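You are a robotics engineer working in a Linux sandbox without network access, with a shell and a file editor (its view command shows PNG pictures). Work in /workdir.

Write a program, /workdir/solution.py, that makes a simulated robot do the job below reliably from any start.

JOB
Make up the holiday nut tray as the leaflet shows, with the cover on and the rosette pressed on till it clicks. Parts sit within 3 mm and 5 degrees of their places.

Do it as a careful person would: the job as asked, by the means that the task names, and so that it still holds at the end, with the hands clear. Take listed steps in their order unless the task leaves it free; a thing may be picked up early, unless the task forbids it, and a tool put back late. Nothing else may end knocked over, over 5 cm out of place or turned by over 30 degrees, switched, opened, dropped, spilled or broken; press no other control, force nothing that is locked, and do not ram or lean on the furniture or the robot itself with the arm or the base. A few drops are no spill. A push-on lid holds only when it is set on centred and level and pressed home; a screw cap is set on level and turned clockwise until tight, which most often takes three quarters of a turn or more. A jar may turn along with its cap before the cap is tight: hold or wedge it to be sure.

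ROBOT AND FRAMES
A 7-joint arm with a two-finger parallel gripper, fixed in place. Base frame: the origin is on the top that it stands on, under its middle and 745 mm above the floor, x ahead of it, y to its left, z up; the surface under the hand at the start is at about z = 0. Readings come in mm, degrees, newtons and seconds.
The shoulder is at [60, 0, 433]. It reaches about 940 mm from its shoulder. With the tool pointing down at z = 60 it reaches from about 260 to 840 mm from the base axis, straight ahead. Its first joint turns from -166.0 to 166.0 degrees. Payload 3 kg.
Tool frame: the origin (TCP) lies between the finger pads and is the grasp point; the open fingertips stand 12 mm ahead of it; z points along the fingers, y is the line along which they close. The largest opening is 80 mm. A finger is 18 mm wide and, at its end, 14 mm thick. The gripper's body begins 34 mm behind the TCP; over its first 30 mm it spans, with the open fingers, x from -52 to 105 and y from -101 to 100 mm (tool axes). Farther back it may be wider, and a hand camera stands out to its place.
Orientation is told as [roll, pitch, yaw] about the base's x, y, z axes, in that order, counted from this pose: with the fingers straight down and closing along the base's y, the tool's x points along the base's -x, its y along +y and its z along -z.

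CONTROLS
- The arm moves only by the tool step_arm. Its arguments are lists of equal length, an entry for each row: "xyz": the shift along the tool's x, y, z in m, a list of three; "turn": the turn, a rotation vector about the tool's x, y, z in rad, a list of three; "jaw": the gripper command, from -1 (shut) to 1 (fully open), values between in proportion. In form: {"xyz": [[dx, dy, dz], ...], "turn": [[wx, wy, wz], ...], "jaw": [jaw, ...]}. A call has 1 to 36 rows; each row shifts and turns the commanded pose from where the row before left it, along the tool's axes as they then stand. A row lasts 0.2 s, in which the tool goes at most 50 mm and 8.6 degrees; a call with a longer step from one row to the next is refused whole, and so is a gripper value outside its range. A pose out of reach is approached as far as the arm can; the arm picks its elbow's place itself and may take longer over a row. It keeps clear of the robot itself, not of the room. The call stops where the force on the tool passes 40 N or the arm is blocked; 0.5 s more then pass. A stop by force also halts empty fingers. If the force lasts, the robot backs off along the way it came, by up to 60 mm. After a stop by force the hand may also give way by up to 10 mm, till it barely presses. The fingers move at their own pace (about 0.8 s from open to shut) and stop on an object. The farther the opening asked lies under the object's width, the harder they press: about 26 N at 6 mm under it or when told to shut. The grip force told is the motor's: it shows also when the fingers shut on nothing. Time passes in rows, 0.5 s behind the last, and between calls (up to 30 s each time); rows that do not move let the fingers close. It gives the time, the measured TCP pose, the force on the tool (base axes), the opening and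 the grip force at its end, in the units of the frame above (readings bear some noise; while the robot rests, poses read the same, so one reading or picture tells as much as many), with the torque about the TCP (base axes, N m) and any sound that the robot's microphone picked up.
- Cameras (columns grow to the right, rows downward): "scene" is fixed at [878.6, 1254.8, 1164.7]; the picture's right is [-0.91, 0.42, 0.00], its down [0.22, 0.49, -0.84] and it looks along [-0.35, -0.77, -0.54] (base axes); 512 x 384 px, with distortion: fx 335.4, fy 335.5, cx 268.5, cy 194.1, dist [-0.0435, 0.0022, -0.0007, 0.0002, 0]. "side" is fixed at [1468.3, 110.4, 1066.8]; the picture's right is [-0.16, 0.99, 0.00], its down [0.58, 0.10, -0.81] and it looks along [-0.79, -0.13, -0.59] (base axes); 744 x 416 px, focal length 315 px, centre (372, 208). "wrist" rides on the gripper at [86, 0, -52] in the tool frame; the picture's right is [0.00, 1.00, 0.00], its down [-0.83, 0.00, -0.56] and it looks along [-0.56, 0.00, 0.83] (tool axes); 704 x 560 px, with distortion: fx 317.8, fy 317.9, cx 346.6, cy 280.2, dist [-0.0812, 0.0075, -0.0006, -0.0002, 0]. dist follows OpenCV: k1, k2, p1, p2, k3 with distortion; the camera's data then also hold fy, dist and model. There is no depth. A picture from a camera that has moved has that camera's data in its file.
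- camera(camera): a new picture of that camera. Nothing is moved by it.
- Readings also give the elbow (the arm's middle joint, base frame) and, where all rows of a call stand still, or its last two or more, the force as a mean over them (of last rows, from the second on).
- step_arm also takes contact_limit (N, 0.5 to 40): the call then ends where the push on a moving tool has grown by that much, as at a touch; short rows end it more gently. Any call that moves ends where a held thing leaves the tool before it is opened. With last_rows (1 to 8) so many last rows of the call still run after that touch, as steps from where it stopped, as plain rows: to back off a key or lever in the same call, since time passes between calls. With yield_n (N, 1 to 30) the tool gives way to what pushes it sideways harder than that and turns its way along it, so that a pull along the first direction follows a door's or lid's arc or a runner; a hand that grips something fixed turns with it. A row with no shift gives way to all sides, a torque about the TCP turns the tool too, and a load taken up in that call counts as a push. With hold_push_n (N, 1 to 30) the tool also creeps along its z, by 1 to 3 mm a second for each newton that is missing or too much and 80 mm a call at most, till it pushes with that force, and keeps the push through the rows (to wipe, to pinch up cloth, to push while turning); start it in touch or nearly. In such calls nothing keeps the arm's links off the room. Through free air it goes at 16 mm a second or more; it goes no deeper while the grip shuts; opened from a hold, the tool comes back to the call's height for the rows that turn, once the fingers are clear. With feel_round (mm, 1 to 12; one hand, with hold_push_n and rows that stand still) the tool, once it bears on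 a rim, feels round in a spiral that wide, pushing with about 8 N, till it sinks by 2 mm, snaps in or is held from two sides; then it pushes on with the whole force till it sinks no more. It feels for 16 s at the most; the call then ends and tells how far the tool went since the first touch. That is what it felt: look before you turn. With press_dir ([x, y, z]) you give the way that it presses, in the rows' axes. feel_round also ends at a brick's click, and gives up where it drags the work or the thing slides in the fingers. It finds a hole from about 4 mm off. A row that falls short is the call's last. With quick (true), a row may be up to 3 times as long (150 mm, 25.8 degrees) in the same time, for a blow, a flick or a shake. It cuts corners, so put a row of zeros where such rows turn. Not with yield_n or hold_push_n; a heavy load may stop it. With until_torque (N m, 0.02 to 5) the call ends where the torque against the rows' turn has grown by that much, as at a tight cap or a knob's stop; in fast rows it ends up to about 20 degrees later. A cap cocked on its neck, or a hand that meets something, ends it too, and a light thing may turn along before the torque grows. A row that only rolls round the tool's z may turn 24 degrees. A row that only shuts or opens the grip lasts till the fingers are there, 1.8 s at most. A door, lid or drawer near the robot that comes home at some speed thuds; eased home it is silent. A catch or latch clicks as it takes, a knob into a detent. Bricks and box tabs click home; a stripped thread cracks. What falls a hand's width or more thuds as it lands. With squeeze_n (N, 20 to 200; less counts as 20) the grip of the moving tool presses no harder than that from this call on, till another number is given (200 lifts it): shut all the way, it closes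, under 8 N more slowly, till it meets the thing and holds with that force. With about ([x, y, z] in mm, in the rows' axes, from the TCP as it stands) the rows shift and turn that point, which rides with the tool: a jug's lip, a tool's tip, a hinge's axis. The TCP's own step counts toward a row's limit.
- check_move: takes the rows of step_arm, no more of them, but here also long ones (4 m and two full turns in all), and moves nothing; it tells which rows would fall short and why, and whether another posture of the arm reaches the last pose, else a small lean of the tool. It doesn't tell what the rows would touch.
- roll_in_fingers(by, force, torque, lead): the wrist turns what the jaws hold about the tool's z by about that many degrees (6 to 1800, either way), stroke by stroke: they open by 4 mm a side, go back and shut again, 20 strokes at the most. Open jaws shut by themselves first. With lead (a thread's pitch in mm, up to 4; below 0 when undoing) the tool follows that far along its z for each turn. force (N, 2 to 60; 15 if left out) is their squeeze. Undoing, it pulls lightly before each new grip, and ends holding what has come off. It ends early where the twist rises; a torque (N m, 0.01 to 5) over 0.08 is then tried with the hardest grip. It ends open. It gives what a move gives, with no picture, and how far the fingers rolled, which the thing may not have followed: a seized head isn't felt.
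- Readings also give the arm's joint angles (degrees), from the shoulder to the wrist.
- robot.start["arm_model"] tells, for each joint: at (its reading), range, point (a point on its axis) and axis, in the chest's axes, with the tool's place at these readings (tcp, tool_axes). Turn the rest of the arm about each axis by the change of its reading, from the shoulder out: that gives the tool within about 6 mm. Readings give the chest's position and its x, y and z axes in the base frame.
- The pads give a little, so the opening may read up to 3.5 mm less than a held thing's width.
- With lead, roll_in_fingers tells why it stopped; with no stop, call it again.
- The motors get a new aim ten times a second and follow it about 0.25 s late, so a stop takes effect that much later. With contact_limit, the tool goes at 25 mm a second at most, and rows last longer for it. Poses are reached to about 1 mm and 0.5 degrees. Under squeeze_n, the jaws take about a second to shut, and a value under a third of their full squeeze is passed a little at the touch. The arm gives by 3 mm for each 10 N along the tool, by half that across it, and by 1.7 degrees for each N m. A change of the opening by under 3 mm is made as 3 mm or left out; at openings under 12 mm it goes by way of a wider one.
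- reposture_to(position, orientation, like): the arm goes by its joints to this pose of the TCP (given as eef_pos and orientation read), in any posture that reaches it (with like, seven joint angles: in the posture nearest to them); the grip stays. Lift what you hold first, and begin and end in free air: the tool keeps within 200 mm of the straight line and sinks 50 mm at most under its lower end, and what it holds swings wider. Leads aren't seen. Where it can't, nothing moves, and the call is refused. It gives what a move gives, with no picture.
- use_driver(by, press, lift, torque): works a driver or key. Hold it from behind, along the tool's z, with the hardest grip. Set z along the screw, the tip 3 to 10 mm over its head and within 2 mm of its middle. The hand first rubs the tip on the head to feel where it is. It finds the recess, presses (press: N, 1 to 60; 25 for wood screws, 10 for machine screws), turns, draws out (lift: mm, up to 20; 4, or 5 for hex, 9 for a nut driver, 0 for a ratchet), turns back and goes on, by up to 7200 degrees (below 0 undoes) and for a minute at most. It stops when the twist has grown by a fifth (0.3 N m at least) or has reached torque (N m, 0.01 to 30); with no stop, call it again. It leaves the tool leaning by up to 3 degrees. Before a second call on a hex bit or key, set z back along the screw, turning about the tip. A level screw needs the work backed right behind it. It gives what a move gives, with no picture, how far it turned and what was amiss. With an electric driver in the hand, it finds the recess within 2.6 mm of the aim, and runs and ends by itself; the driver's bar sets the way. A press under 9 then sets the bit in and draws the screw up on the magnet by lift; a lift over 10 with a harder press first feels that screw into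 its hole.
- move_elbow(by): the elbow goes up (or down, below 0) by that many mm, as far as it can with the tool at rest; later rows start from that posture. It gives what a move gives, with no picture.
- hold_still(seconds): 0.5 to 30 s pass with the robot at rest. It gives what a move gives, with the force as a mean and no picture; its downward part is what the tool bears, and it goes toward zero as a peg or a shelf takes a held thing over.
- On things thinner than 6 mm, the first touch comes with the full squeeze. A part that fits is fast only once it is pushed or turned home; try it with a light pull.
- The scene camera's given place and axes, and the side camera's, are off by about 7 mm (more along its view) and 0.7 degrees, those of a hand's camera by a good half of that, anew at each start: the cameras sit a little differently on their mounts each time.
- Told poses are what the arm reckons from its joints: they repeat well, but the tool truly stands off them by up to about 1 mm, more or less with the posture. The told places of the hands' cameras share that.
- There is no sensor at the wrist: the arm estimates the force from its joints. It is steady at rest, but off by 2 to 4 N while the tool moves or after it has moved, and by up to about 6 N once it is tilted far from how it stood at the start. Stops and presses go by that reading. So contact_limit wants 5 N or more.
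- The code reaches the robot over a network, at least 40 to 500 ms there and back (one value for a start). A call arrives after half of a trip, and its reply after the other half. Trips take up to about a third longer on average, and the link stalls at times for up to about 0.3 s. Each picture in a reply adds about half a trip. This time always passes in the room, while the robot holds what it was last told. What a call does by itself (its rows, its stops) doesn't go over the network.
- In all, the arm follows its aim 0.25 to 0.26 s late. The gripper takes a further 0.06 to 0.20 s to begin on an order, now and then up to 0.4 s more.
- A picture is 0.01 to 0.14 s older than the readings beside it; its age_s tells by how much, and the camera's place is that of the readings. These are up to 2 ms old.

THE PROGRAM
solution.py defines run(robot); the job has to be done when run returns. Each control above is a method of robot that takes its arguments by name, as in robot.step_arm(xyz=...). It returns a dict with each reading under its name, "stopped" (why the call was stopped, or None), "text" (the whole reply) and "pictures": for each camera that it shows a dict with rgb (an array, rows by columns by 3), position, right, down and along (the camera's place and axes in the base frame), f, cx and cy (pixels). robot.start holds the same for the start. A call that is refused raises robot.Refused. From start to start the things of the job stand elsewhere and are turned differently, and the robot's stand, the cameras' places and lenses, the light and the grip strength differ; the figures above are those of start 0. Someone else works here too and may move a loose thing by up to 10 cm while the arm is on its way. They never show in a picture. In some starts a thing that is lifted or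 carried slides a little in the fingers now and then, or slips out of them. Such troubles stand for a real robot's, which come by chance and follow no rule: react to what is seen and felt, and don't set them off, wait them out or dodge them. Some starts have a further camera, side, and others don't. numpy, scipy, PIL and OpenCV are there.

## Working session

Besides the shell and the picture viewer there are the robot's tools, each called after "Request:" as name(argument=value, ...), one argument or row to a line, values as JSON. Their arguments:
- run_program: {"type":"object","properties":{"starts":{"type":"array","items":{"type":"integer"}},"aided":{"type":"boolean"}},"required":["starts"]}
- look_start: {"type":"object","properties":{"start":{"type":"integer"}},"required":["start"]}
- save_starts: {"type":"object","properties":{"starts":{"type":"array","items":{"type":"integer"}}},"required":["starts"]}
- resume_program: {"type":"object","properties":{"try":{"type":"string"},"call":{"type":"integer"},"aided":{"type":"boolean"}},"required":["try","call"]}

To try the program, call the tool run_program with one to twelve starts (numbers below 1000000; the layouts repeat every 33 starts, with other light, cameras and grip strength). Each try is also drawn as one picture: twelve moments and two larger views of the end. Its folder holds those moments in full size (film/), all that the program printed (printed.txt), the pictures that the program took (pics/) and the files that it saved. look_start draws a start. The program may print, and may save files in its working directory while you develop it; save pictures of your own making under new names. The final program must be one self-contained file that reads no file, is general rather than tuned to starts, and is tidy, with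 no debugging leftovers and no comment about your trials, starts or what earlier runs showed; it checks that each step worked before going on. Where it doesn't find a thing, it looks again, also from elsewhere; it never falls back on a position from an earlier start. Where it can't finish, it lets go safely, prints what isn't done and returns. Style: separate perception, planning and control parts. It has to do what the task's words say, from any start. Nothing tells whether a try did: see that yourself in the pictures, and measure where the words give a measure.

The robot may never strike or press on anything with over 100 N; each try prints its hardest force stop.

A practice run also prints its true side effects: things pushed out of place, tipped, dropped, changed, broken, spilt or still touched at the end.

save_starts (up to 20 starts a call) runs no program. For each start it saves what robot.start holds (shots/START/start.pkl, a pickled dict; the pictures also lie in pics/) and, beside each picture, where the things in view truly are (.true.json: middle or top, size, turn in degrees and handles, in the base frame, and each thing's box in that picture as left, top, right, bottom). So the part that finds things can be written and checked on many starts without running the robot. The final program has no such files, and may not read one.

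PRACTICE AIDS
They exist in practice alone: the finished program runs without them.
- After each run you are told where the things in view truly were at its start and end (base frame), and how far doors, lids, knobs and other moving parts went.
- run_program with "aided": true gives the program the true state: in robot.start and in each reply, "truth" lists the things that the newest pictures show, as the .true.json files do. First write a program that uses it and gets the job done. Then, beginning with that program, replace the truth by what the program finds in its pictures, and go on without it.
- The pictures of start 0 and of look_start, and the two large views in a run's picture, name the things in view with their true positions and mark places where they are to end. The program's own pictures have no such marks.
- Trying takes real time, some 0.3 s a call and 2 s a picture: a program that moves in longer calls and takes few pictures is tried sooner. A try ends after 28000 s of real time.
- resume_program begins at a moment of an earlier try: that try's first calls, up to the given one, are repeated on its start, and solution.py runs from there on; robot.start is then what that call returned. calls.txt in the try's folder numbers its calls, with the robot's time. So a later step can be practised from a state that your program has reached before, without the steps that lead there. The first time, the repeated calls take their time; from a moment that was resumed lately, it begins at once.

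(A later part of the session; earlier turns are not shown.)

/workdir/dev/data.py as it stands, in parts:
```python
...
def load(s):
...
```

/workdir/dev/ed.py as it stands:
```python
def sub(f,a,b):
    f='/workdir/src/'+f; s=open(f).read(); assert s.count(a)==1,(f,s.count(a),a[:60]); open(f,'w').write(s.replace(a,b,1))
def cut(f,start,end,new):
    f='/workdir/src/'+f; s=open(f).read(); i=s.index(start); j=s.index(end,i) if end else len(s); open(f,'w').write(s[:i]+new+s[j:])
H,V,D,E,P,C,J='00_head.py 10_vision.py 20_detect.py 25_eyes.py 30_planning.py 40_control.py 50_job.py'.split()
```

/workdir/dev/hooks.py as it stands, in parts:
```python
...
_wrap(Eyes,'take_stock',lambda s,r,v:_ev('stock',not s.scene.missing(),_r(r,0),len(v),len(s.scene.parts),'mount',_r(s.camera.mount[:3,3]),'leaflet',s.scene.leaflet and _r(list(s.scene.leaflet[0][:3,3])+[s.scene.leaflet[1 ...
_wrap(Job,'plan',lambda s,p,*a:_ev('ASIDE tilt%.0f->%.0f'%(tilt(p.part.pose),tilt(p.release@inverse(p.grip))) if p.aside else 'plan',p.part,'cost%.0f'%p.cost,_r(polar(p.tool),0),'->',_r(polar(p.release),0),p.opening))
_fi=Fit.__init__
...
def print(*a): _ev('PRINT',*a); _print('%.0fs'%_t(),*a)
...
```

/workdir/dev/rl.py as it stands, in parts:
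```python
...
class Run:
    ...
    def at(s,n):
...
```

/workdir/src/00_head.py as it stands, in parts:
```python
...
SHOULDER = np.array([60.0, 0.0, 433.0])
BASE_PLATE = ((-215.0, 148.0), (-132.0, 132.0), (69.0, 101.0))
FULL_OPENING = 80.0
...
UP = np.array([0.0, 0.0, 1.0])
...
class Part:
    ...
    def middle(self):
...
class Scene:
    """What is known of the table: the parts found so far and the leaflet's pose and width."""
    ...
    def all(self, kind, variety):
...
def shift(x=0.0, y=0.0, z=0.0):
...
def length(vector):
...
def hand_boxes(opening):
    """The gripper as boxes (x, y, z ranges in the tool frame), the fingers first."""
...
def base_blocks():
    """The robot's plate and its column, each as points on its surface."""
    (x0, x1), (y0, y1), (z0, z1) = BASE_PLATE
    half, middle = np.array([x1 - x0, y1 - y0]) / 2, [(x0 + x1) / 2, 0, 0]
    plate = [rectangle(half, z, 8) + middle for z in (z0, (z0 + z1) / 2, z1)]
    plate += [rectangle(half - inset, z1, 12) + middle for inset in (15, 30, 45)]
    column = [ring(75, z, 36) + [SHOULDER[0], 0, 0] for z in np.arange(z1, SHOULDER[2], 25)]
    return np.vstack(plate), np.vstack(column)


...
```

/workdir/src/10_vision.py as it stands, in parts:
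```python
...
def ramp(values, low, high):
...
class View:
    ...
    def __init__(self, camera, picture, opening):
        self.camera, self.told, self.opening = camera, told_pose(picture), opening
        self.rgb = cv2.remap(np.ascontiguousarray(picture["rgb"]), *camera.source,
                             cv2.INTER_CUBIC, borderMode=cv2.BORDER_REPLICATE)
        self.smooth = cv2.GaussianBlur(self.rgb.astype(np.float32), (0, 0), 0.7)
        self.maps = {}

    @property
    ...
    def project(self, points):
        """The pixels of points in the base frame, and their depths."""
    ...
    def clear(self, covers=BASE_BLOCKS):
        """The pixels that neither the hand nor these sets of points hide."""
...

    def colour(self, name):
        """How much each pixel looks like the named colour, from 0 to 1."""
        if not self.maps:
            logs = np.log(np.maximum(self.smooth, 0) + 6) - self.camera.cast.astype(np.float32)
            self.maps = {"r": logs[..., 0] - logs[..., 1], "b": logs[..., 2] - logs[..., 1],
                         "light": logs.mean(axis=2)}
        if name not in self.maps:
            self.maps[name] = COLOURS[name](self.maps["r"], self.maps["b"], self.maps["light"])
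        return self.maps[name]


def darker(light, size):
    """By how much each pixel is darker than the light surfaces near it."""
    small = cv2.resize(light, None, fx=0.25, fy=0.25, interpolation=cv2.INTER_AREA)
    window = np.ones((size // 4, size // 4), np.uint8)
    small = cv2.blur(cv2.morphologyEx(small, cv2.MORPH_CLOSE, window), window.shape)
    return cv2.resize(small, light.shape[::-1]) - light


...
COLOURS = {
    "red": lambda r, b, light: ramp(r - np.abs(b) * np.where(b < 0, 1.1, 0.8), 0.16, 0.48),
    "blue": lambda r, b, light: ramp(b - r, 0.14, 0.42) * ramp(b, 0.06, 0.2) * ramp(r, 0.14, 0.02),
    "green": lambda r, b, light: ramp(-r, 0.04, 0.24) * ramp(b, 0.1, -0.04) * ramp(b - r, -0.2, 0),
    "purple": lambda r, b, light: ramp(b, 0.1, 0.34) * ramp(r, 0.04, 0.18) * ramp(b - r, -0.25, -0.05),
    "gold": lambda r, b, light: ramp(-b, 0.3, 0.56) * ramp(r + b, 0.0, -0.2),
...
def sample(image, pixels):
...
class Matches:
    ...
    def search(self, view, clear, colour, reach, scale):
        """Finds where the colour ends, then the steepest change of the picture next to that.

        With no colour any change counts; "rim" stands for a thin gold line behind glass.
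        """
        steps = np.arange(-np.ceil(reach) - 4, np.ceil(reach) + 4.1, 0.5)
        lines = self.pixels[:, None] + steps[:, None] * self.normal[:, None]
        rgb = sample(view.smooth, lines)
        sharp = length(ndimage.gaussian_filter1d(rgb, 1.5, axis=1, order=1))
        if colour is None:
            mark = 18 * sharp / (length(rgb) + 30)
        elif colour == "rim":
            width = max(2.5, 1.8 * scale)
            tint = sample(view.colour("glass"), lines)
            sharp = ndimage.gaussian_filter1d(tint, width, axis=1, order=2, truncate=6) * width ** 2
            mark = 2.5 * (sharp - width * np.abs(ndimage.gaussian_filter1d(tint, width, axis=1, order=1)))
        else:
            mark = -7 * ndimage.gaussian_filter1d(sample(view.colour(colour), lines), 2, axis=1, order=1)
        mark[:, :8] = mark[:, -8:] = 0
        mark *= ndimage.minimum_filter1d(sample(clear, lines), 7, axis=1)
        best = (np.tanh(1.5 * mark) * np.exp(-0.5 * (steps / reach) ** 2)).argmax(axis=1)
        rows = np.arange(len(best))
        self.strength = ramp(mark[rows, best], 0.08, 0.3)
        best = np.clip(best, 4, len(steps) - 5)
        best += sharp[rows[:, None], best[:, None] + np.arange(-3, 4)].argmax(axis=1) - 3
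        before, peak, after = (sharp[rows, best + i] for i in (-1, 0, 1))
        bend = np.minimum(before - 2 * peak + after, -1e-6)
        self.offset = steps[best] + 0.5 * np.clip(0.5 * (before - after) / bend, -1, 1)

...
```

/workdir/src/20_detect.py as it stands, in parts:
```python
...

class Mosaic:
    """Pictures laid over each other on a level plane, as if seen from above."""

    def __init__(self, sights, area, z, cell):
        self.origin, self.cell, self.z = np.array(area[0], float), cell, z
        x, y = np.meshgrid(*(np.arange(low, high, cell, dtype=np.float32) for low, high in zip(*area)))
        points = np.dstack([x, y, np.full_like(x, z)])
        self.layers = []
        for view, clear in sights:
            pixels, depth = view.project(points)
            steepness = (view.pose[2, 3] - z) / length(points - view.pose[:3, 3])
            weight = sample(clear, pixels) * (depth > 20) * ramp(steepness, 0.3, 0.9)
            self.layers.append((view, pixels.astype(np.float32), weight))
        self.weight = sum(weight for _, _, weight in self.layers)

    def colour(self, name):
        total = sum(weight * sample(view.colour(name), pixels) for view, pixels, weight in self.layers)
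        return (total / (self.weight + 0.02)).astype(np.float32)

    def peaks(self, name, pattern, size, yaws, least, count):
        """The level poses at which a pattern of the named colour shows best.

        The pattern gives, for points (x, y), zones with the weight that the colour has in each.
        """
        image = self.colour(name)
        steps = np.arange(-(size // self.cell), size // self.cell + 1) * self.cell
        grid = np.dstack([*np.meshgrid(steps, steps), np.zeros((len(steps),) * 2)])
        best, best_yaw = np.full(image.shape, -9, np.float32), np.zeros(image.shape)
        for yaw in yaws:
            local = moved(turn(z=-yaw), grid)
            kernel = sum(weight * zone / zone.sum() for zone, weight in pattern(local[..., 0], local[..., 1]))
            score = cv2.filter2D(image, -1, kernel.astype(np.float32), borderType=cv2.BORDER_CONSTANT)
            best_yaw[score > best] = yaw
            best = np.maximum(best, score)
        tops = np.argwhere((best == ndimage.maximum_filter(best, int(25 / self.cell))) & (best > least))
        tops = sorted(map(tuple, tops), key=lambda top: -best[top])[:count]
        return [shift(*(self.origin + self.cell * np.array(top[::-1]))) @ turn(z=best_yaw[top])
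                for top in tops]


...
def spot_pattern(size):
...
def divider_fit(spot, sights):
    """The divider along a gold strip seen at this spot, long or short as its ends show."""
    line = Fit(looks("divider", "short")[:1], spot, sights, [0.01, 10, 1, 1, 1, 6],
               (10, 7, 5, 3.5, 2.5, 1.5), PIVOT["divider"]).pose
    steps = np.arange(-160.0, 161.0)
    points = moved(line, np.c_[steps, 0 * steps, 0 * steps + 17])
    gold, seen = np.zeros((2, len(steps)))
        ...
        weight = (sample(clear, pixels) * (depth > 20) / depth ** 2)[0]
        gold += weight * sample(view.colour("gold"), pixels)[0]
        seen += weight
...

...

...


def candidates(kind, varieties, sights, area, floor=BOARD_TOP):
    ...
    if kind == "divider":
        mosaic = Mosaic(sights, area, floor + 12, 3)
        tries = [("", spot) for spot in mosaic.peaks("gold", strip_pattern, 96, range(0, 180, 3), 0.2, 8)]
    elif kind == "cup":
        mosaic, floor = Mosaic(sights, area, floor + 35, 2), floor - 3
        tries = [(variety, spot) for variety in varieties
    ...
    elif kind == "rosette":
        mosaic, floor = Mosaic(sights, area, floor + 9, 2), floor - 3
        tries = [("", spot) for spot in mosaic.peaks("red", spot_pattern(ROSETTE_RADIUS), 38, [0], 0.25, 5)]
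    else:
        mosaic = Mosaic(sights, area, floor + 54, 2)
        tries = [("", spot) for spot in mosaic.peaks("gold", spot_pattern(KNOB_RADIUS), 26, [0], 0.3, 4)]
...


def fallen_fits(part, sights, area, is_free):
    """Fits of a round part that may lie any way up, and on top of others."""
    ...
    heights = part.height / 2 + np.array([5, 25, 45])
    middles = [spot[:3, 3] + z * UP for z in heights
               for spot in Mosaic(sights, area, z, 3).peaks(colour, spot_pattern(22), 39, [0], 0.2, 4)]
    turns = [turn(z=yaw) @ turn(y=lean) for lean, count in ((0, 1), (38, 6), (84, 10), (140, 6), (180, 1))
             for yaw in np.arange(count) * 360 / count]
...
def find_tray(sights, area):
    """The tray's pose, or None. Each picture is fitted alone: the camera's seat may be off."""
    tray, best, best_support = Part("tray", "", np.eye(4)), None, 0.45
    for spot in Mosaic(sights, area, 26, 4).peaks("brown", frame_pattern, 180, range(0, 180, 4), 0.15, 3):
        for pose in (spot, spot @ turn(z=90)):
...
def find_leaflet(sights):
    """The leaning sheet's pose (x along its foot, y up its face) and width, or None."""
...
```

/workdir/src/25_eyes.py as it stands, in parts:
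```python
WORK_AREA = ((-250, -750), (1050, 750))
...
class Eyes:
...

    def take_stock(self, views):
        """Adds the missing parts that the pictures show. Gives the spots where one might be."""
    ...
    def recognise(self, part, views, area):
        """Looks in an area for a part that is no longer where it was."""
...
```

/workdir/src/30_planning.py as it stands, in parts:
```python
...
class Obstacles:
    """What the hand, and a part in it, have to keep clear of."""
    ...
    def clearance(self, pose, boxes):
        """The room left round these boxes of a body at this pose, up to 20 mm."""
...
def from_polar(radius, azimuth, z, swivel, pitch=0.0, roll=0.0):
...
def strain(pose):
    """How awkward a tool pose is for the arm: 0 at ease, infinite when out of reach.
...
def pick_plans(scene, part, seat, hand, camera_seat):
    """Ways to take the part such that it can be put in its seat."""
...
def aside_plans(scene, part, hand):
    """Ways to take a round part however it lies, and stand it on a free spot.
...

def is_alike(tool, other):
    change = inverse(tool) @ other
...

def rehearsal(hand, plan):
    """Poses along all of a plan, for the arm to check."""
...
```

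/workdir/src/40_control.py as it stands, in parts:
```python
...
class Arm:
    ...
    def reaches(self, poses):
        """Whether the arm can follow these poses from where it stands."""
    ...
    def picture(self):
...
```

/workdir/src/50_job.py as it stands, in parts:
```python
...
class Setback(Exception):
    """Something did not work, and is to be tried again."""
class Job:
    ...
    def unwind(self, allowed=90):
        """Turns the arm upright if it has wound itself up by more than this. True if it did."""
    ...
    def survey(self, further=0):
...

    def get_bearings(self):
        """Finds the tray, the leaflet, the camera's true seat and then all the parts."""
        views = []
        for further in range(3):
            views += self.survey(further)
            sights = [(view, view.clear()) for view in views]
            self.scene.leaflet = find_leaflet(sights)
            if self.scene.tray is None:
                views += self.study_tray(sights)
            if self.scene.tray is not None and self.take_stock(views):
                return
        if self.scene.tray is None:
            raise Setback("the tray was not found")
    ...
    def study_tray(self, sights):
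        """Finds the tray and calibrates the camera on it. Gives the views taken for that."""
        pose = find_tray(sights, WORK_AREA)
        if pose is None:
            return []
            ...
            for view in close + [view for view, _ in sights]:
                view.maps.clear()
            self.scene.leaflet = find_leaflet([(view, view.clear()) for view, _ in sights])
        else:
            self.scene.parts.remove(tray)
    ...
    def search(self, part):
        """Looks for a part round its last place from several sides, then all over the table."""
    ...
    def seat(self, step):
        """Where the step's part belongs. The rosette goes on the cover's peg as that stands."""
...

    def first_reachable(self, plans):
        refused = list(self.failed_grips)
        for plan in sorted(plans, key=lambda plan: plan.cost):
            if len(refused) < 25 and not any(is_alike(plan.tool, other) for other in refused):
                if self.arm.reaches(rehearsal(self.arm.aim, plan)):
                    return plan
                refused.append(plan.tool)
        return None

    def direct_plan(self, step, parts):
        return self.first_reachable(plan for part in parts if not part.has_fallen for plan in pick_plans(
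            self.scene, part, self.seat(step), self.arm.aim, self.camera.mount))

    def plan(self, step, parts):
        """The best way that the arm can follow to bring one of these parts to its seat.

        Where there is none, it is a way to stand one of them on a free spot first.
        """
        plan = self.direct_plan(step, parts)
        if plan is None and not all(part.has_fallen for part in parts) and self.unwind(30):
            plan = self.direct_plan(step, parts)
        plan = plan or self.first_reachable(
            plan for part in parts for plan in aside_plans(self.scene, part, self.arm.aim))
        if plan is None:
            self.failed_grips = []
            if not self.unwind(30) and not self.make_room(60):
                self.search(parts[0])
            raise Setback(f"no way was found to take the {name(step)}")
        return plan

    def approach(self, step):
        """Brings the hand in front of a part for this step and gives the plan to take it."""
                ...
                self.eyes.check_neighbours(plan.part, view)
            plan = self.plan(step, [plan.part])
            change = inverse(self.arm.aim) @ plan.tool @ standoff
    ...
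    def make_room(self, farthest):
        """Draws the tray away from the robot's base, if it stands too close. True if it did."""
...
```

```bash
cd /workdir/dev && cat > a.py <<'E'
from rl import *
import re
out=pickle.load(open(sorted(glob.glob('../runs/*/probe.pkl'))[-1],'rb'))
ob=Obstacles(Scene()); ob.margins*=0
key=None
for r,az,pitch,sw,n,t in out:
    if (r,az,pitch)!=key: key=r,az,pitch; print('\nr%d az%d p%3d:'%key,end='')
    p=from_polar(r,az,40,sw,pitch); ps=[p@shift(z=-85),p,shift(z=55)@p]
    room=min(ob.clearance(q,hand_boxes(72)) for q in ps); s=max(strain(q) for q in ps)
    m=re.search(r'\(row (\d+): ([^;]*)',t)
    f='.' if 'fall short' not in t else ('B' if 'body' in m.group(2) else 'X')+str(n-int(m.group(1)))
    print(' %3s%3d/%-2d'%(f,room,min(s,99)),end='')
E
python3 a.py
```

```text
r190 az0 p-20:  B2  1/99  B2-10/42  B3-27/72  B4-43/87  B2-27/72  B2-10/40  B2  1/23   .  9/14   . 20/9    . 20/10
r190 az0 p  0:  B2  1/33   .  1/30  B1 -6/30  B2-15/30   . -6/30  B1  1/30  B2  1/30   .  1/30  X3 20/30  X4 20/33
r190 az0 p 10:  B2  1/28   .  5/23   . -1/20  B1 -4/18   . -1/20   .  5/23  B2  1/28  B2 -2/38   . -4/53   .  0/62
r190 az0 p 20:  B2  1/23   .  9/14   . 16/9    . 15/7    . 16/9    .  9/14  B2  1/23  B2-10/40  B2-27/72  B3-43/90
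r190 az0 p 28:  B0  1/15   . 12/7    . 20/1    . 20/0    . 20/1    . 12/7   B1  1/15  B2-12/37  X3-32/74  B4-49/99
r190 az0 p 41:  B0  1/5    . 18/0    . 20/0    . 20/0    . 20/0    . 18/0   B1  1/5   B2-18/21  X4-32/67  X5-51/90
r215 az0 p-20:   . 20/99  B2 11/31  B2 -9/62  B3-26/76   . -9/62  B2 11/31   . 20/16   . 20/7    . 20/2    . 20/3 
r215 az0 p  0:   . 20/27   . 20/24   . 14/24   . 10/24   . 14/24   . 20/24   . 20/24   . 20/24   . 20/24   . 20/27
r215 az0 p 10:   . 20/22   . 20/17   . 20/13   . 18/11   . 20/13   . 20/17   . 20/22   . 17/27   . 14/42   . 20/51
r215 az0 p 20:   . 20/16   . 20/7    . 20/2    . 20/0    . 20/2    . 20/7    . 20/16  B2 11/31   . -9/62  B3-26/79
r215 az0 p 28:   . 20/10   . 20/1    . 20/0    . 20/0    . 20/0    . 20/1    . 20/10  B2  5/29  B2-19/69  B4-50/93
r215 az0 p 41:   . 20/0    . 20/0    . 20/0    . 20/0    . 20/0    . 20/0    . 20/0   B2 -1/17  B3-19/64  X5-51/98
r240 az0 p-20:   . 20/34   . 20/21   .  3/52  B3 -3/66   .  3/52   . 20/21   . 20/10   . 20/0    . 20/0    . 20/3 
r240 az0 p  0:   . 20/20   . 20/17   . 20/17   . 20/17   . 20/17   . 20/17   . 20/17   . 20/17   . 20/17   . 20/20
r240 az0 p 10:   . 20/15   . 20/9    . 20/5    . 20/3    . 20/5    . 20/9    . 20/15   . 20/21   . 20/31   . 20/40
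r240 az0 p 20:   . 20/10   . 20/0    . 20/0    . 20/0    . 20/0    . 20/0    . 20/10   . 20/21   .  3/52   . -3/69
r240 az0 p 28:   . 20/4    . 20/0    . 20/0    . 20/0    . 20/0    . 20/0    . 20/4    . 20/21   . -5/62  B3-40/85
r240 az0 p 41:   . 20/0    . 20/0    . 20/0    . 20/0    . 20/0    . 20/0    . 20/0    . 18/12  B3 -7/59  X4-49/93
r270 az0 p-20:   . 20/24   . 20/14   . 20/40   . 17/53   . 20/40   . 20/14   . 20/2    . 20/0    . 20/0    . 20/3 
r270 az0 p  0:   . 20/11   . 20/8    . 20/8    . 20/8    . 20/8    . 20/8    . 20/8    . 20/8    . 20/8    . 20/11
r270 az0 p 10:   . 20/7    . 20/1    . 20/0    . 20/0    . 20/0    . 20/1    . 20/7    . 20/13   . 20/18   . 20/27
r270 az0 p 20:   . 20/2    . 20/0    . 20/0    . 20/0    . 20/0    . 20/0    . 20/2    . 20/14   . 20/40   . 17/56
r270 az0 p 28:   . 20/0    . 20/0    . 20/0    . 20/0    . 20/0    . 20/0    . 20/0    . 20/13   .  9/52  B1-14/74
r270 az0 p 41:   . 20/0    . 20/0    . 20/0    . 20/0    . 20/0    . 20/0    . 20/0    . 20/11   .  7/55  X4-44/86
r220 az45 p-20:  B1-18/99  X3 -8/29  B4-18/60  B3-21/74  B1-15/60  B2-18/29  B1 -6/15   . 20/6    . 20/1    . 20/3 
r220 az45 p  0:  B1-11/25  B1 10/22  B1-22/22  B1-20/22  B1  8/22  B1-10/22  B1-11/22   . 10/22   . 19/22  B1 18/25
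r220 az45 p 10:  B1 -8/21   . 17/15   . -9/11  B1 -7/10  B1 17/11  B1 -9/15  B1-14/21   .  1/26   .  7/40  B1  9/49
r220 az45 p 20:  B1 -6/15   . 17/6    .  5/1    .  5/0   B1 20/1   B1 -6/6   B1-18/15  B1 -8/29  B1 -9/60  B3-21/77
r220 az45 p 28:   . -2/8    . 20/0    . 17/0    . 16/0   B1 20/0   B1 -4/0   B1-23/8   B2-17/28  B2-16/68  B4-45/92
r220 az45 p 41:   .  3/0    . 20/0    . 20/0    . 20/0   B1 20/0   B2  5/0   B2-23/0   B2-25/16  B3-16/64  X5-45/98
r248 az45 p-20:  B1 -8/32  X2  6/19  B4 -9/49  B2-14/62  B1  7/49  B1 -5/19   .  7/8    . 20/0    . 20/0    . 20/3 
r248 az45 p  0:   . -2/18  B1 20/15  B1 -5/15   . -7/15  B1 20/15  B1 -5/15   . -2/15   . 20/15   . 20/15   . 20/18
r248 az45 p 10:   .  2/13   . 20/7    . -4/3    . -3/1   B1 20/3   B1 -2/7   B1 -8/13   . 19/19   . 20/28   . 20/36
r248 az45 p 20:   .  7/8    . 20/0    . 13/0    . 14/0   B1 20/0   B1  5/0   B1 -8/8    .  6/19   .  7/49  B1  0/65
r248 az45 p 28:   . 12/2    . 20/0    . 20/0    . 20/0   B1 20/0   B1 12/0   B1 -8/2   B1 -3/19  B1 -2/59  B3-33/82
r248 az45 p 41:   . 20/0    . 20/0    . 20/0    . 20/0   B0 20/0   B1 20/0   B1 -8/0   B1-13/12  B2 -8/57  X4-44/92
r280 az45 p-20:   . 20/21  B1 20/11  X3  8/36   . -1/49   . 20/36   . 20/11   . 20/0    . 20/0    . 20/0    . 20/3 
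r280 az45 p  0:   . 20/9    . 20/6    . 13/6    . 11/6    . 20/6    . 20/6    . 20/6    . 20/6    . 20/6    . 20/9 
r280 az45 p 10:   . 20/4    . 20/0    . 19/0    . 18/0    . 20/0    . 20/0    . 20/4    . 20/10   . 20/14   . 20/23
r280 az45 p 20:   . 20/0    . 20/0    . 20/0    . 20/0    . 20/0    . 20/0    . 20/0    . 20/11   . 20/36   . 20/52
r280 az45 p 28:   . 20/0    . 20/0    . 20/0    . 20/0    . 20/0    . 20/0    . 20/0    . 15/12   . 16/48  B1 -5/70
r280 az45 p 41:   . 20/0    . 20/0    . 20/0    . 20/0    . 20/0    . 20/0   B1 20/0   B1 -1/10  B1  1/54  X4-45/83
r220 az84 p-20:  B3-12/99  B4-19/29  X5-22/60  B3-21/74  B1-13/60  B1-16/29  B1-17/15  B1 -5/6   B1 19/1   B1 20/3 
r220 az84 p  0:  B1-11/25  B1-11/22  B1-13/22  B1-19/22  B1-21/22  B1 -7/22  B1-11/22  B1-10/22  B1  2/22  B1 20/25
r220 az84 p 10:  B1-14/21  B1 -8/15  B1 -4/11  B1 -7/10  B1 -6/11  B1 -2/15  B1-12/21  B1-14/26  B1 -3/40  B1 20/49
r220 az84 p 20:  B1-17/15  B1 -5/6   B1 11/1   B1  9/0   B1 10/1   B1  0/6   B1-12/15  B1-19/29  B1-10/60  B3-21/77
r220 az84 p 28:  B2-18/8   B2 -4/0   B1 20/0   B1 20/0   B1 20/0   B2  2/0   B2-11/8   B2-23/28  B2-16/68  B4-46/92
r220 az84 p 41:  B2-19/0   B2  0/0   B1 20/0   B0 20/0   B1 20/0   B2  9/0   B2-10/0   B4-26/16  X3-23/64  X5-46/98
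r248 az84 p-20:  B2 13/32  B3  0/19  B5 -3/49  B2-18/62  B1-10/49  B1  2/19  B1  8/8   B1 17/0   B1 20/0   B1 20/3 
r248 az84 p  0:  B1 10/18  B1  9/15  B1  6/15  B1 -3/15  B1  0/15  B1 14/15  B1 10/15  B1  9/15  B1 20/15  B1 20/18
r248 az84 p 10:  B1  9/13  B1 13/7   B1 13/3    .  5/1   B1  6/3   B1 20/7   B1 12/13  B1  6/19  B1 20/28  B1 20/36
r248 az84 p 20:  B1  8/8   B1 17/0   B1 20/0    . 20/0   B1 20/0   B1 20/0   B1 13/8   B1  0/19  B1  8/49  B1  0/65
r248 az84 p 28:  B2  7/2   B2 20/0   B1 20/0    . 20/0   B1 20/0   B1 20/0   B2 14/2   B2 -3/19  B2 -2/59  B3-33/82
r248 az84 p 41:  B2  6/0   B2 20/0   B0 20/0    . 20/0   B0 20/0   B1 20/0   B2 15/0   B3 -7/12  B2 -9/57  X4-44/92
r280 az84 p-20:  B2 20/21  B3 20/11  B4 17/36  B1  4/49  B1  8/36  B1 20/11  B1 20/0   B1 20/0    . 20/0    . 20/3 
r280 az84 p  0:  B1 20/9   B1 20/6   B1 20/6   B1 20/6   B1 20/6   B1 20/6   B1 20/6   B1 20/6   B1 20/6    . 20/9 
r280 az84 p 10:  B1 20/4   B1 20/0    . 20/0    . 20/0    . 20/0   B1 20/0   B1 20/4   B1 20/10  B1 20/14  B1 20/23
r280 az84 p 20:  B1 20/0   B1 20/0    . 20/0    . 20/0    . 20/0   B1 20/0   B1 20/0   B1 20/11  B1 20/36  B1 20/52
r280 az84 p 28:  B1 20/0   B1 20/0    . 20/0    . 20/0    . 20/0   B1 20/0   B1 20/0   B2 20/12  B2 16/48  B1 -5/70
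r280 az84 p 41:  B1 20/0   B1 20/0    . 20/0    . 20/0    . 20/0   B1 20/0   B1 20/0   B2 16/10  B2 12/54  X4-46/83
```

```bash
cd /workdir/dev && cat > a.py <<'E'
from rl import *
R=Run('020_start35'); ims=[]
for n in (25,28,34,114):
    v,sc,ey=R.at(n); im=(255*(v.rgb/255.)**0.55).astype(np.uint8)
    (x0,x1),(y0,y1),(z0,z1)=BASE_PLATE
    for z,c,yy in ((z1,(255,255,0),y1),(z0,(0,255,255),y1),(z1,(255,0,255),200)):
        px,d=v.project(np.array([(x0,y0,z),(x1,y0,z),(x1,yy,z),(x0,yy,z)]))
        cv2.polylines(im,[px.astype(np.int32)],True,c,1)
    ims.append(im[200:])
cv2.imwrite('../pics/m.png',np.vstack([np.hstack(ims[:2]),np.hstack(ims[2:])])[...,::-1])
E
rm -f ../pics/m.png; python3 a.py
```

```text
(no output)
```

View /workdir/pics/m.png

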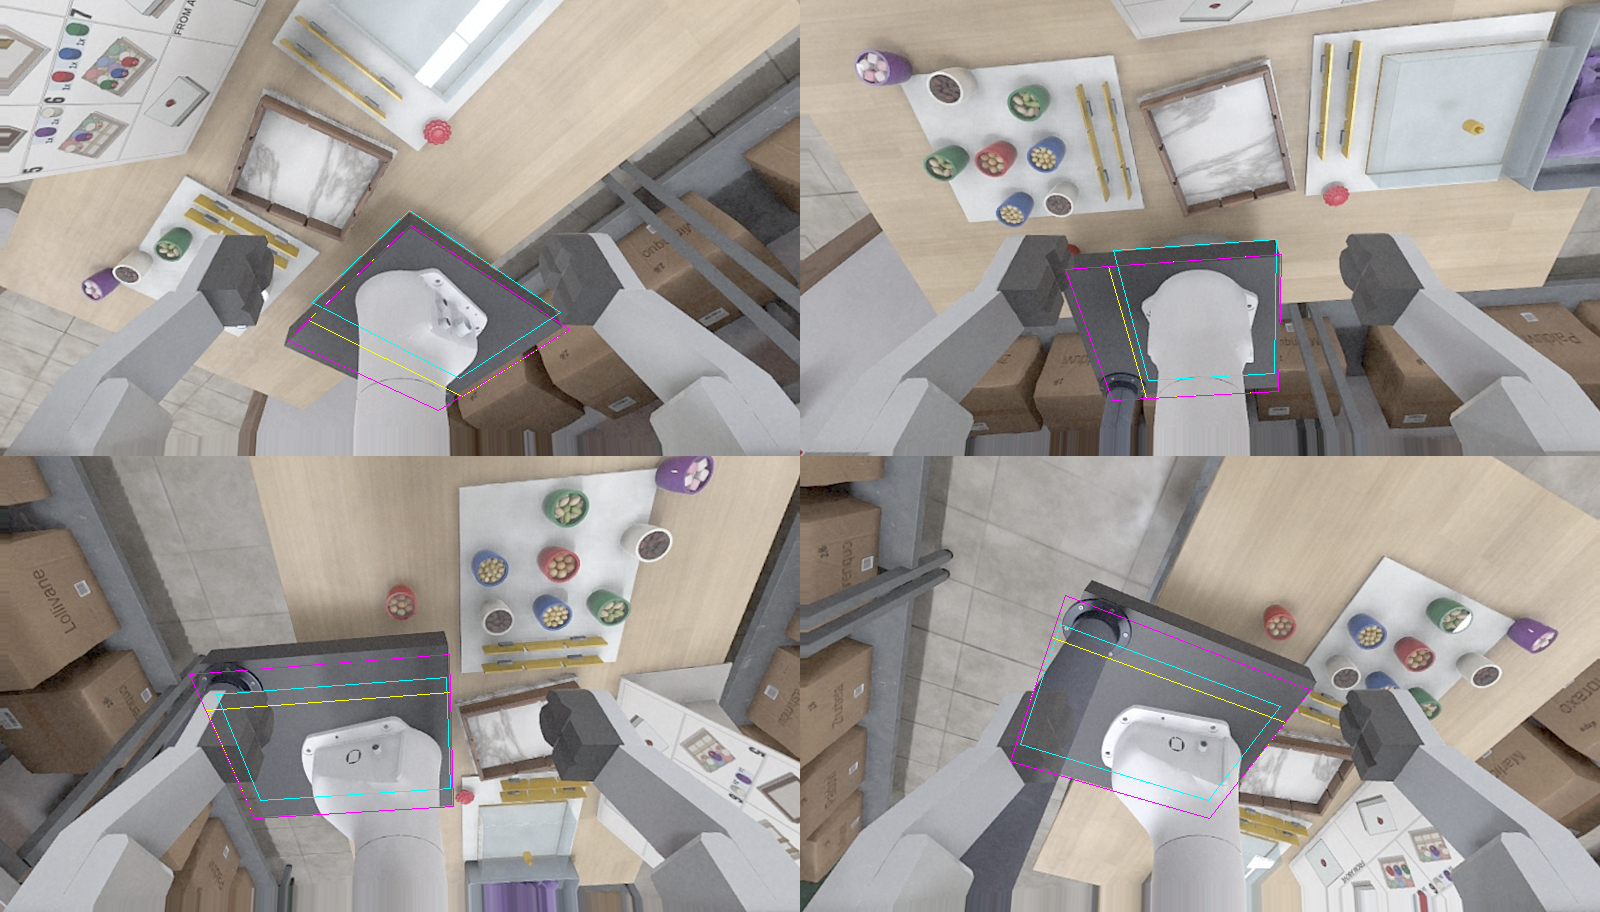

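```bash
cd /workdir/dev && sed -i 's/BASE_PLATE = ((-215.0, 148.0), (-132.0, 132.0), (69.0, 101.0))/BASE_PLATE = ((-215.0, 148.0), (-132.0, 202.0), (69.0, 101.0))/' ../src/00_head.py && python3 - <<'E'
from ed import *
sub(H,"half, middle = np.array([x1 - x0, y1 - y0]) / 2, [(x0 + x1) / 2, 0, 0]","half, middle = np.array([x1 - x0, y1 - y0]) / 2, [(x0 + x1) / 2, (y0 + y1) / 2, 0]")
sub(H,"for inset in (15, 30, 45)]","for inset in range(15, 110, 15)]")
E
cd .. && ./mk && cd dev && cat > a.py <<'E'
from rl import *
import re
out=pickle.load(open(sorted(glob.glob('../runs/*/probe.pkl'))[-1],'rb'))
ob=Obstacles(Scene()); ob.margins*=0
rows=[]
for r,az,pitch,sw,n,t in out:
    p=from_polar(r,az,40,sw,pitch); ps=[p@shift(z=-85),p,shift(z=55)@p]
    room=min(ob.clearance(q,hand_boxes(72)) for q in ps); s=max(strain(q) for q in ps)
    rows.append((room,s,'fall short' in t))
    if room>3 and 'fall short' in t and s<40: print(r,az,pitch,sw,int(room),int(s),end=' | ')
a=np.array(rows); print()
for lo,hi in ((-99,-10),(-10,-5),(-5,0),(0,3),(3,6),(6,10),(10,19.9),(19.9,30)):
    m=(a[:,0]>=lo)&(a[:,0]<hi)&(a[:,1]<40); print(lo,hi,m.sum(),a[m,2].sum())
E
python3 a.py
```

```text
2278 lines
190 0 0 150 20 30 | 190 0 0 180 20 33 | 215 0 -20 -60 11 31 | 215 0 -20 60 11 31 | 215 0 20 120 11 31 | 215 0 28 120 5 29 | 248 45 41 30 5 0 | 220 84 41 0 3 0 | 248 84 -20 180 9 3 | 248 84 41 -30 7 0 | 248 84 41 30 10 0 | 280 84 10 180 11 23 | 
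-99 -10 156 155.0
-10 -5 31 21.0
-5 0 19 10.0
0 3 29 15.0
3 6 13 3.0
6 10 17 2.0
10 19.9 39 5.0
19.9 30 196 2.0
```

```bash
cd /workdir/dev && cat > t_mem.py <<'E'
from rl import *
import resource,tracemalloc
def rss(t): print(t,'peak %d MB'%(resource.getrusage(resource.RUSAGE_SELF).ru_maxrss/1024),'cpu %.1f'%time.process_time())
R=Run('020_start35'); rss('start')
views=[R.at(n)[0] for n in R.v if n<=46]; _,sc,ey=R.at(46); sc.parts=[sc.tray]; rss('views %d'%len(views))
sights=[(v,v.clear()) for v in views]
print(np.round(find_leaflet(sights[:11])[0][:3,3])); rss('leaflet')
print(np.round(find_tray(sights[:11],WORK_AREA)[:3,3],1)); rss('tray')
print(np.round(ey.take_stock(views)),len(sc.parts)); rss('stock')
p=sc.all('cup','green')[0]; print(ey.recognise(p,views,WORK_AREA),p.middle.round(1)); rss('recognise')
print(len(fallen_fits(p,sights,WORK_AREA,lambda m:True))); rss('fallen')
E
python3 t_mem.py
```

```text
start peak 85 MB cpu 0.6
views 15 peak 232 MB cpu 1.4
[466.  42.  -0.]
leaflet peak 348 MB cpu 5.6
[296.7 -56.7   0. ]
tray peak 383 MB cpu 7.5
[] 16
stock peak 739 MB cpu 19.5
True [400.3 210.8  26. ]
recognise peak 739 MB cpu 20.6
27
fallen peak 739 MB cpu 27.3
```

```bash
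cd /workdir/dev && cat > e.py <<'E'
from ed import *
sub(V,'''        self.rgb = cv2.remap(np.ascontiguousarray(picture["rgb"]), *camera.source,
                             cv2.INTER_CUBIC, borderMode=cv2.BORDER_REPLICATE)
        self.smooth = cv2.GaussianBlur(self.rgb.astype(np.float32), (0, 0), 0.7)
        self.maps = {}
''','''        self.rgb = cv2.remap(np.ascontiguousarray(picture["rgb"]), *camera.source,
                             cv2.INTER_CUBIC, borderMode=cv2.BORDER_REPLICATE)
        self.smooth = cv2.GaussianBlur(self.rgb.astype(np.float32), (0, 0), 0.7)
        self.colours = {}               # maps that have been made, in bytes to save memory
''')
cut(V,"    def colour(self, name):","def darker(",'''    def colour(self, name, pixels):
        """How much these pixels look like the named colour, from 0 to 1."""
        if name not in self.colours:
            logs = np.log(self.smooth + 6) - self.camera.cast.astype(np.float32)
            red, green, blue = cv2.split(logs)
            likeness = 255 * COLOURS[name](red - green, blue - green, (red + green + blue) / 3)
            self.colours[name] = likeness if name == "glass" else np.round(likeness).astype(np.uint8)
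        return sample(self.colours[name], pixels) / np.float32(255)


''')
sub(V,'sample(view.colour("glass"), lines)','view.colour("glass", lines)')
sub(V,'sample(view.colour(colour), lines)','view.colour(colour, lines)')
sub(D,'sample(view.colour("gold"), pixels)[0]','view.colour("gold", pixels)[0]')
cut(D,"class Mosaic:","    def peaks(",'''class Mosaic:
    """The pictures' maps of some colours, laid over each other on a level plane."""

    def __init__(self, sights, area, z, cell, colours):
        self.origin, self.cell = np.array(area[0], float), cell
        x, y = np.meshgrid(*(np.arange(low, high, cell, dtype=np.float32) for low, high in zip(*area)))
        points = np.dstack([x, y, np.full_like(x, z)])
        sums, weights = {name: np.zeros_like(x) for name in colours}, np.full_like(x, 0.02)
        for view, clear in sights:
            pixels, depth = view.project(points)
            steepness = (view.pose[2, 3] - z) / length(points - view.pose[:3, 3])
            weight = sample(clear, pixels) * (depth > 20) * ramp(steepness, 0.3, 0.9)
            weights += weight
            for name in colours:
                sums[name] += weight * view.colour(name, pixels)
        self.colours = {name: total / weights for name, total in sums.items()}

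''')
sub(D,"image = self.colour(name)","image = self.colours[name]")
sub(D,"Mosaic(sights, area, floor + 12, 3)",'Mosaic(sights, area, floor + 12, 3, ["gold"])')
sub(D,"Mosaic(sights, area, floor + 35, 2)",'Mosaic(sights, area, floor + 33, 2, varieties)')
sub(D,"Mosaic(sights, area, floor + 9, 2)",'Mosaic(sights, area, floor + 9, 2, ["red"])')
sub(D,"Mosaic(sights, area, floor + 54, 2)",'Mosaic(sights, area, floor + 54, 2, ["gold"])')
sub(D,'''    middles = [spot[:3, 3] + z * UP for z in heights
               for spot in Mosaic(sights, area, z, 3).peaks(colour, spot_pattern(22), 39, [0], 0.2, 4)]
''','''    middles = [spot[:3, 3] + z * UP for z in heights for spot
               in Mosaic(sights, area, z, 3, [colour]).peaks(colour, spot_pattern(22), 39, [0], 0.2, 4)]
''')
sub(D,'''    for spot in Mosaic(sights, area, 26, 4).peaks("brown",''','''    mosaic = Mosaic(sights, area, 26, 4, ["brown"])
    for spot in mosaic.peaks("brown",''')
sub(J,"view.maps.clear()","view.colours.clear()")
cut(J,"    def get_bearings(self):","    def take_stock(",'''    def get_bearings(self):
        """Finds the tray, the leaflet, the camera's true seat and then all the parts."""
        for further in range(3):
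            views = self.survey(further)
            if self.scene.tray is None:
                views += self.study_tray([(view, view.clear()) for view in views])
            if self.scene.tray is not None and self.take_stock(views):
                return
        if self.scene.tray is None:
            raise Setback("the tray was not found")

''')
sub(J,'''        pose = find_tray(sights, WORK_AREA)
''','''        self.scene.leaflet = find_leaflet(sights) or self.scene.leaflet
        pose = find_tray(sights, WORK_AREA)
''')
sub(J,'''            self.scene.leaflet = find_leaflet([(view, view.clear()) for view, _ in sights])
''','''            sights = [(view, view.clear()) for view, _ in sights]
            self.scene.leaflet = find_leaflet(sights) or self.scene.leaflet
''')
cut(P,"def is_alike(","def rehearsal(",'''def doubts(plans, refused):
    """What each plan costs more because the arm could not take this tool pose."""
    tools = np.array([plan.tool for plan in plans])
    distance = length(tools[:, :3, 3] - refused[:3, 3])
    cosine = ((tools[:, :3, :3] * refused[:3, :3]).sum(axis=(1, 2)) - 1) / 2
    angle = np.degrees(np.arccos(np.clip(cosine, -1, 1)))
    return np.where((distance < 10) & (angle < 7.5), np.inf, 10 * (distance < 40) * ramp(angle, 45, 0))


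''')
cut(J,"    def first_reachable(","    def direct_plan(",'''    def first_reachable(self, plans):
        """The cheapest of the plans that the arm can follow, or None."""
        if not plans:
            return None
        costs = sum((doubts(plans, tool) for tool in self.failed_grips), np.array([p.cost for p in plans]))
        for _ in range(25):
            plan = plans[costs.argmin()]
            if costs.min() == np.inf:
                break
            if self.arm.reaches(rehearsal(self.arm.aim, plan)):
                return plan
            costs += doubts(plans, plan.tool)
        return None

''')
cut(J,"    def direct_plan(","    def approach(",'''    def direct_plan(self, step, parts):
        return self.first_reachable([plan for part in parts if not part.has_fallen for plan in pick_plans(
            self.scene, part, self.seat(step), self.arm.aim, self.camera.mount)])

    def plan(self, step, parts, aside=False):
        """The best way that the arm can follow to bring one of these parts to its seat.

        Where there is none, or if asked for, it is a way to stand one of them on a free spot first.
        """
        plan = None
        if not aside and not all(part.has_fallen for part in parts):
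            plan = self.direct_plan(step, parts) or self.unwind(30) and self.direct_plan(step, parts)
        plan = plan or self.first_reachable(
            [plan for part in parts for plan in aside_plans(self.scene, part, self.arm.aim)])
        if plan is None:
            self.failed_grips = []
            if not self.unwind(30) and not self.make_room(60):
                self.search(parts[0])
            raise Setback(f"no way was found to take the {name(step)}")
        return plan

''')
sub(J,"plan = self.plan(step, [plan.part])","plan = self.plan(step, [plan.part], plan.aside and in_view)")
E
python3 e.py; cd ..; sed -i "s/_wrap(Job,'plan',lambda s,p,\*a:/_wrap(Job,'plan',lambda s,p,*a:/" dev/hooks.py; ./mk; cd dev; grep -n "\.maps\|\.colour(" *.py | grep -v "^a.py\|^e.py" | cut -c1-80 | head; python3 t_mem.py; python3 t_det.py 2>&1 | grep -v "^  "
```

```text
2284 lines
t_maps.py:5:    f=lambda *n:(np.dstack([v.colour(k) for k in n])*255).astype(np.
t_r3.py:13:    red=v.colour('red'); clear=v.clear()
t_ros2.py:27:    ims2=globals().setdefault('ims2',[]); ims2+=[v.rgb,np.clip(128+
t_traydims.py:8:    for v in views: v.colour('brown'); v.maps={'brown':v.maps['b
start peak 85 MB cpu 0.6
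views 15 peak 232 MB cpu 1.5
[466.  42.  -0.]
leaflet peak 349 MB cpu 5.9
[296.7 -56.7   0. ]
tray peak 349 MB cpu 7.8
[] 16
stock peak 428 MB cpu 17.4
True [400.3 210.8  26. ]
recognise peak 428 MB cpu 18.6
27
fallen peak 428 MB cpu 23.6
0 [] re1.2 bl0.9 re1.2 bl1.9 gr2.1 gr2.0 pu1.8 wh2.0 wh1.0 lo1.0 sh1.9 lo0.6 sh1.4 co0.9 ro0.6 t9.4
1 [array([  51.06, -266.14,   40.53])] re1.2 bl0.7 re0.6 gr0.8 gr0.4 bl1.0 pu0.5 wh1.2 wh1.1 !sh5.2 lo1.0 lo0.7 sh1.3 ro1.7 t10.6
2 [] re0.8 gr1.0 re1.9 gr0.9 bl1.1 bl0.9 pu1.5 wh1.1 wh1.7 lo1.3 lo1.0 sh1.3 sh3.0 co1.5 ro1.6 t9.1
4 [] re1.9 bl1.5 gr2.1 re1.8 bl2.4 gr1.7 pu2.5 wh2.2 wh2.3 lo2.8 sh1.2 sh1.3 lo1.9 co1.6 ro1.0 t8.3
7 [] gr1.5 re1.7 bl1.4 re0.9 bl0.4 gr1.8 pu2.2 wh1.6 wh2.3 lo1.0 lo1.0 sh1.4 sh1.9 co1.7 ro2.0 t10.4
9 [] re2.1 bl2.7 re2.7 gr1.7 bl2.4 gr3.2 pu2.4 wh2.2 wh2.4 sh1.4 lo1.7 lo1.4 sh1.9 co1.2 ro0.8 t8.7
14 [] re0.7 re1.0 gr0.9 bl0.9 bl0.9 gr1.3 pu1.2 wh0.9 wh0.4 lo0.9 sh1.5 lo0.9 sh1.5 co1.5 ro1.4 t8.0
17 [] re1.1 bl0.5 gr0.7 gr1.1 re0.6 bl1.1 pu1.5 wh0.6 wh0.6 sh0.9 lo1.1 sh0.7 lo0.9 co1.2 ro1.2 t11.6
19 [] gr1.7 re1.5 re0.7 gr1.1 bl0.4 bl0.9 pu1.2 wh0.6 wh0.9 lo1.7 sh1.8 lo1.3 sh1.9 co1.3 ro0.1 t9.0
24 [] re0.8 bl0.7 re0.8 gr0.8 gr0.8 bl0.6 pu1.3 wh0.9 wh1.2 lo0.7 lo1.0 sh0.4 sh1.2 co1.0 ro1.3 t11.0
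25 [] gr1.7 re2.3 bl2.7 re2.5 bl1.3 pu3.0 gr2.8 wh2.2 wh0.7 sh1.0 sh0.7 lo1.7 lo0.9 co1.4 ro1.6 t8.4
29 [] re0.4 re1.4 bl0.9 gr1.1 gr0.4 bl1.8 pu0.8 wh0.9 wh0.9 sh0.9 sh0.7 lo0.9 lo1.0 co1.3 ro1.3 t9.5
31 [] re1.1 bl0.7 re1.0 bl1.0 gr1.1 gr0.8 pu1.4 wh1.5 wh1.3 lo0.8 sh0.4 sh0.8 lo0.6 co0.5 ro0.8 t10.8
```

```bash
cd /workdir && wc -l src/*.py
```

```text
   295 src/00_head.py
   322 src/10_vision.py
   321 src/20_detect.py
   183 src/25_eyes.py
   426 src/30_planning.py
   101 src/40_control.py
   537 src/50_job.py
  2185 total
```

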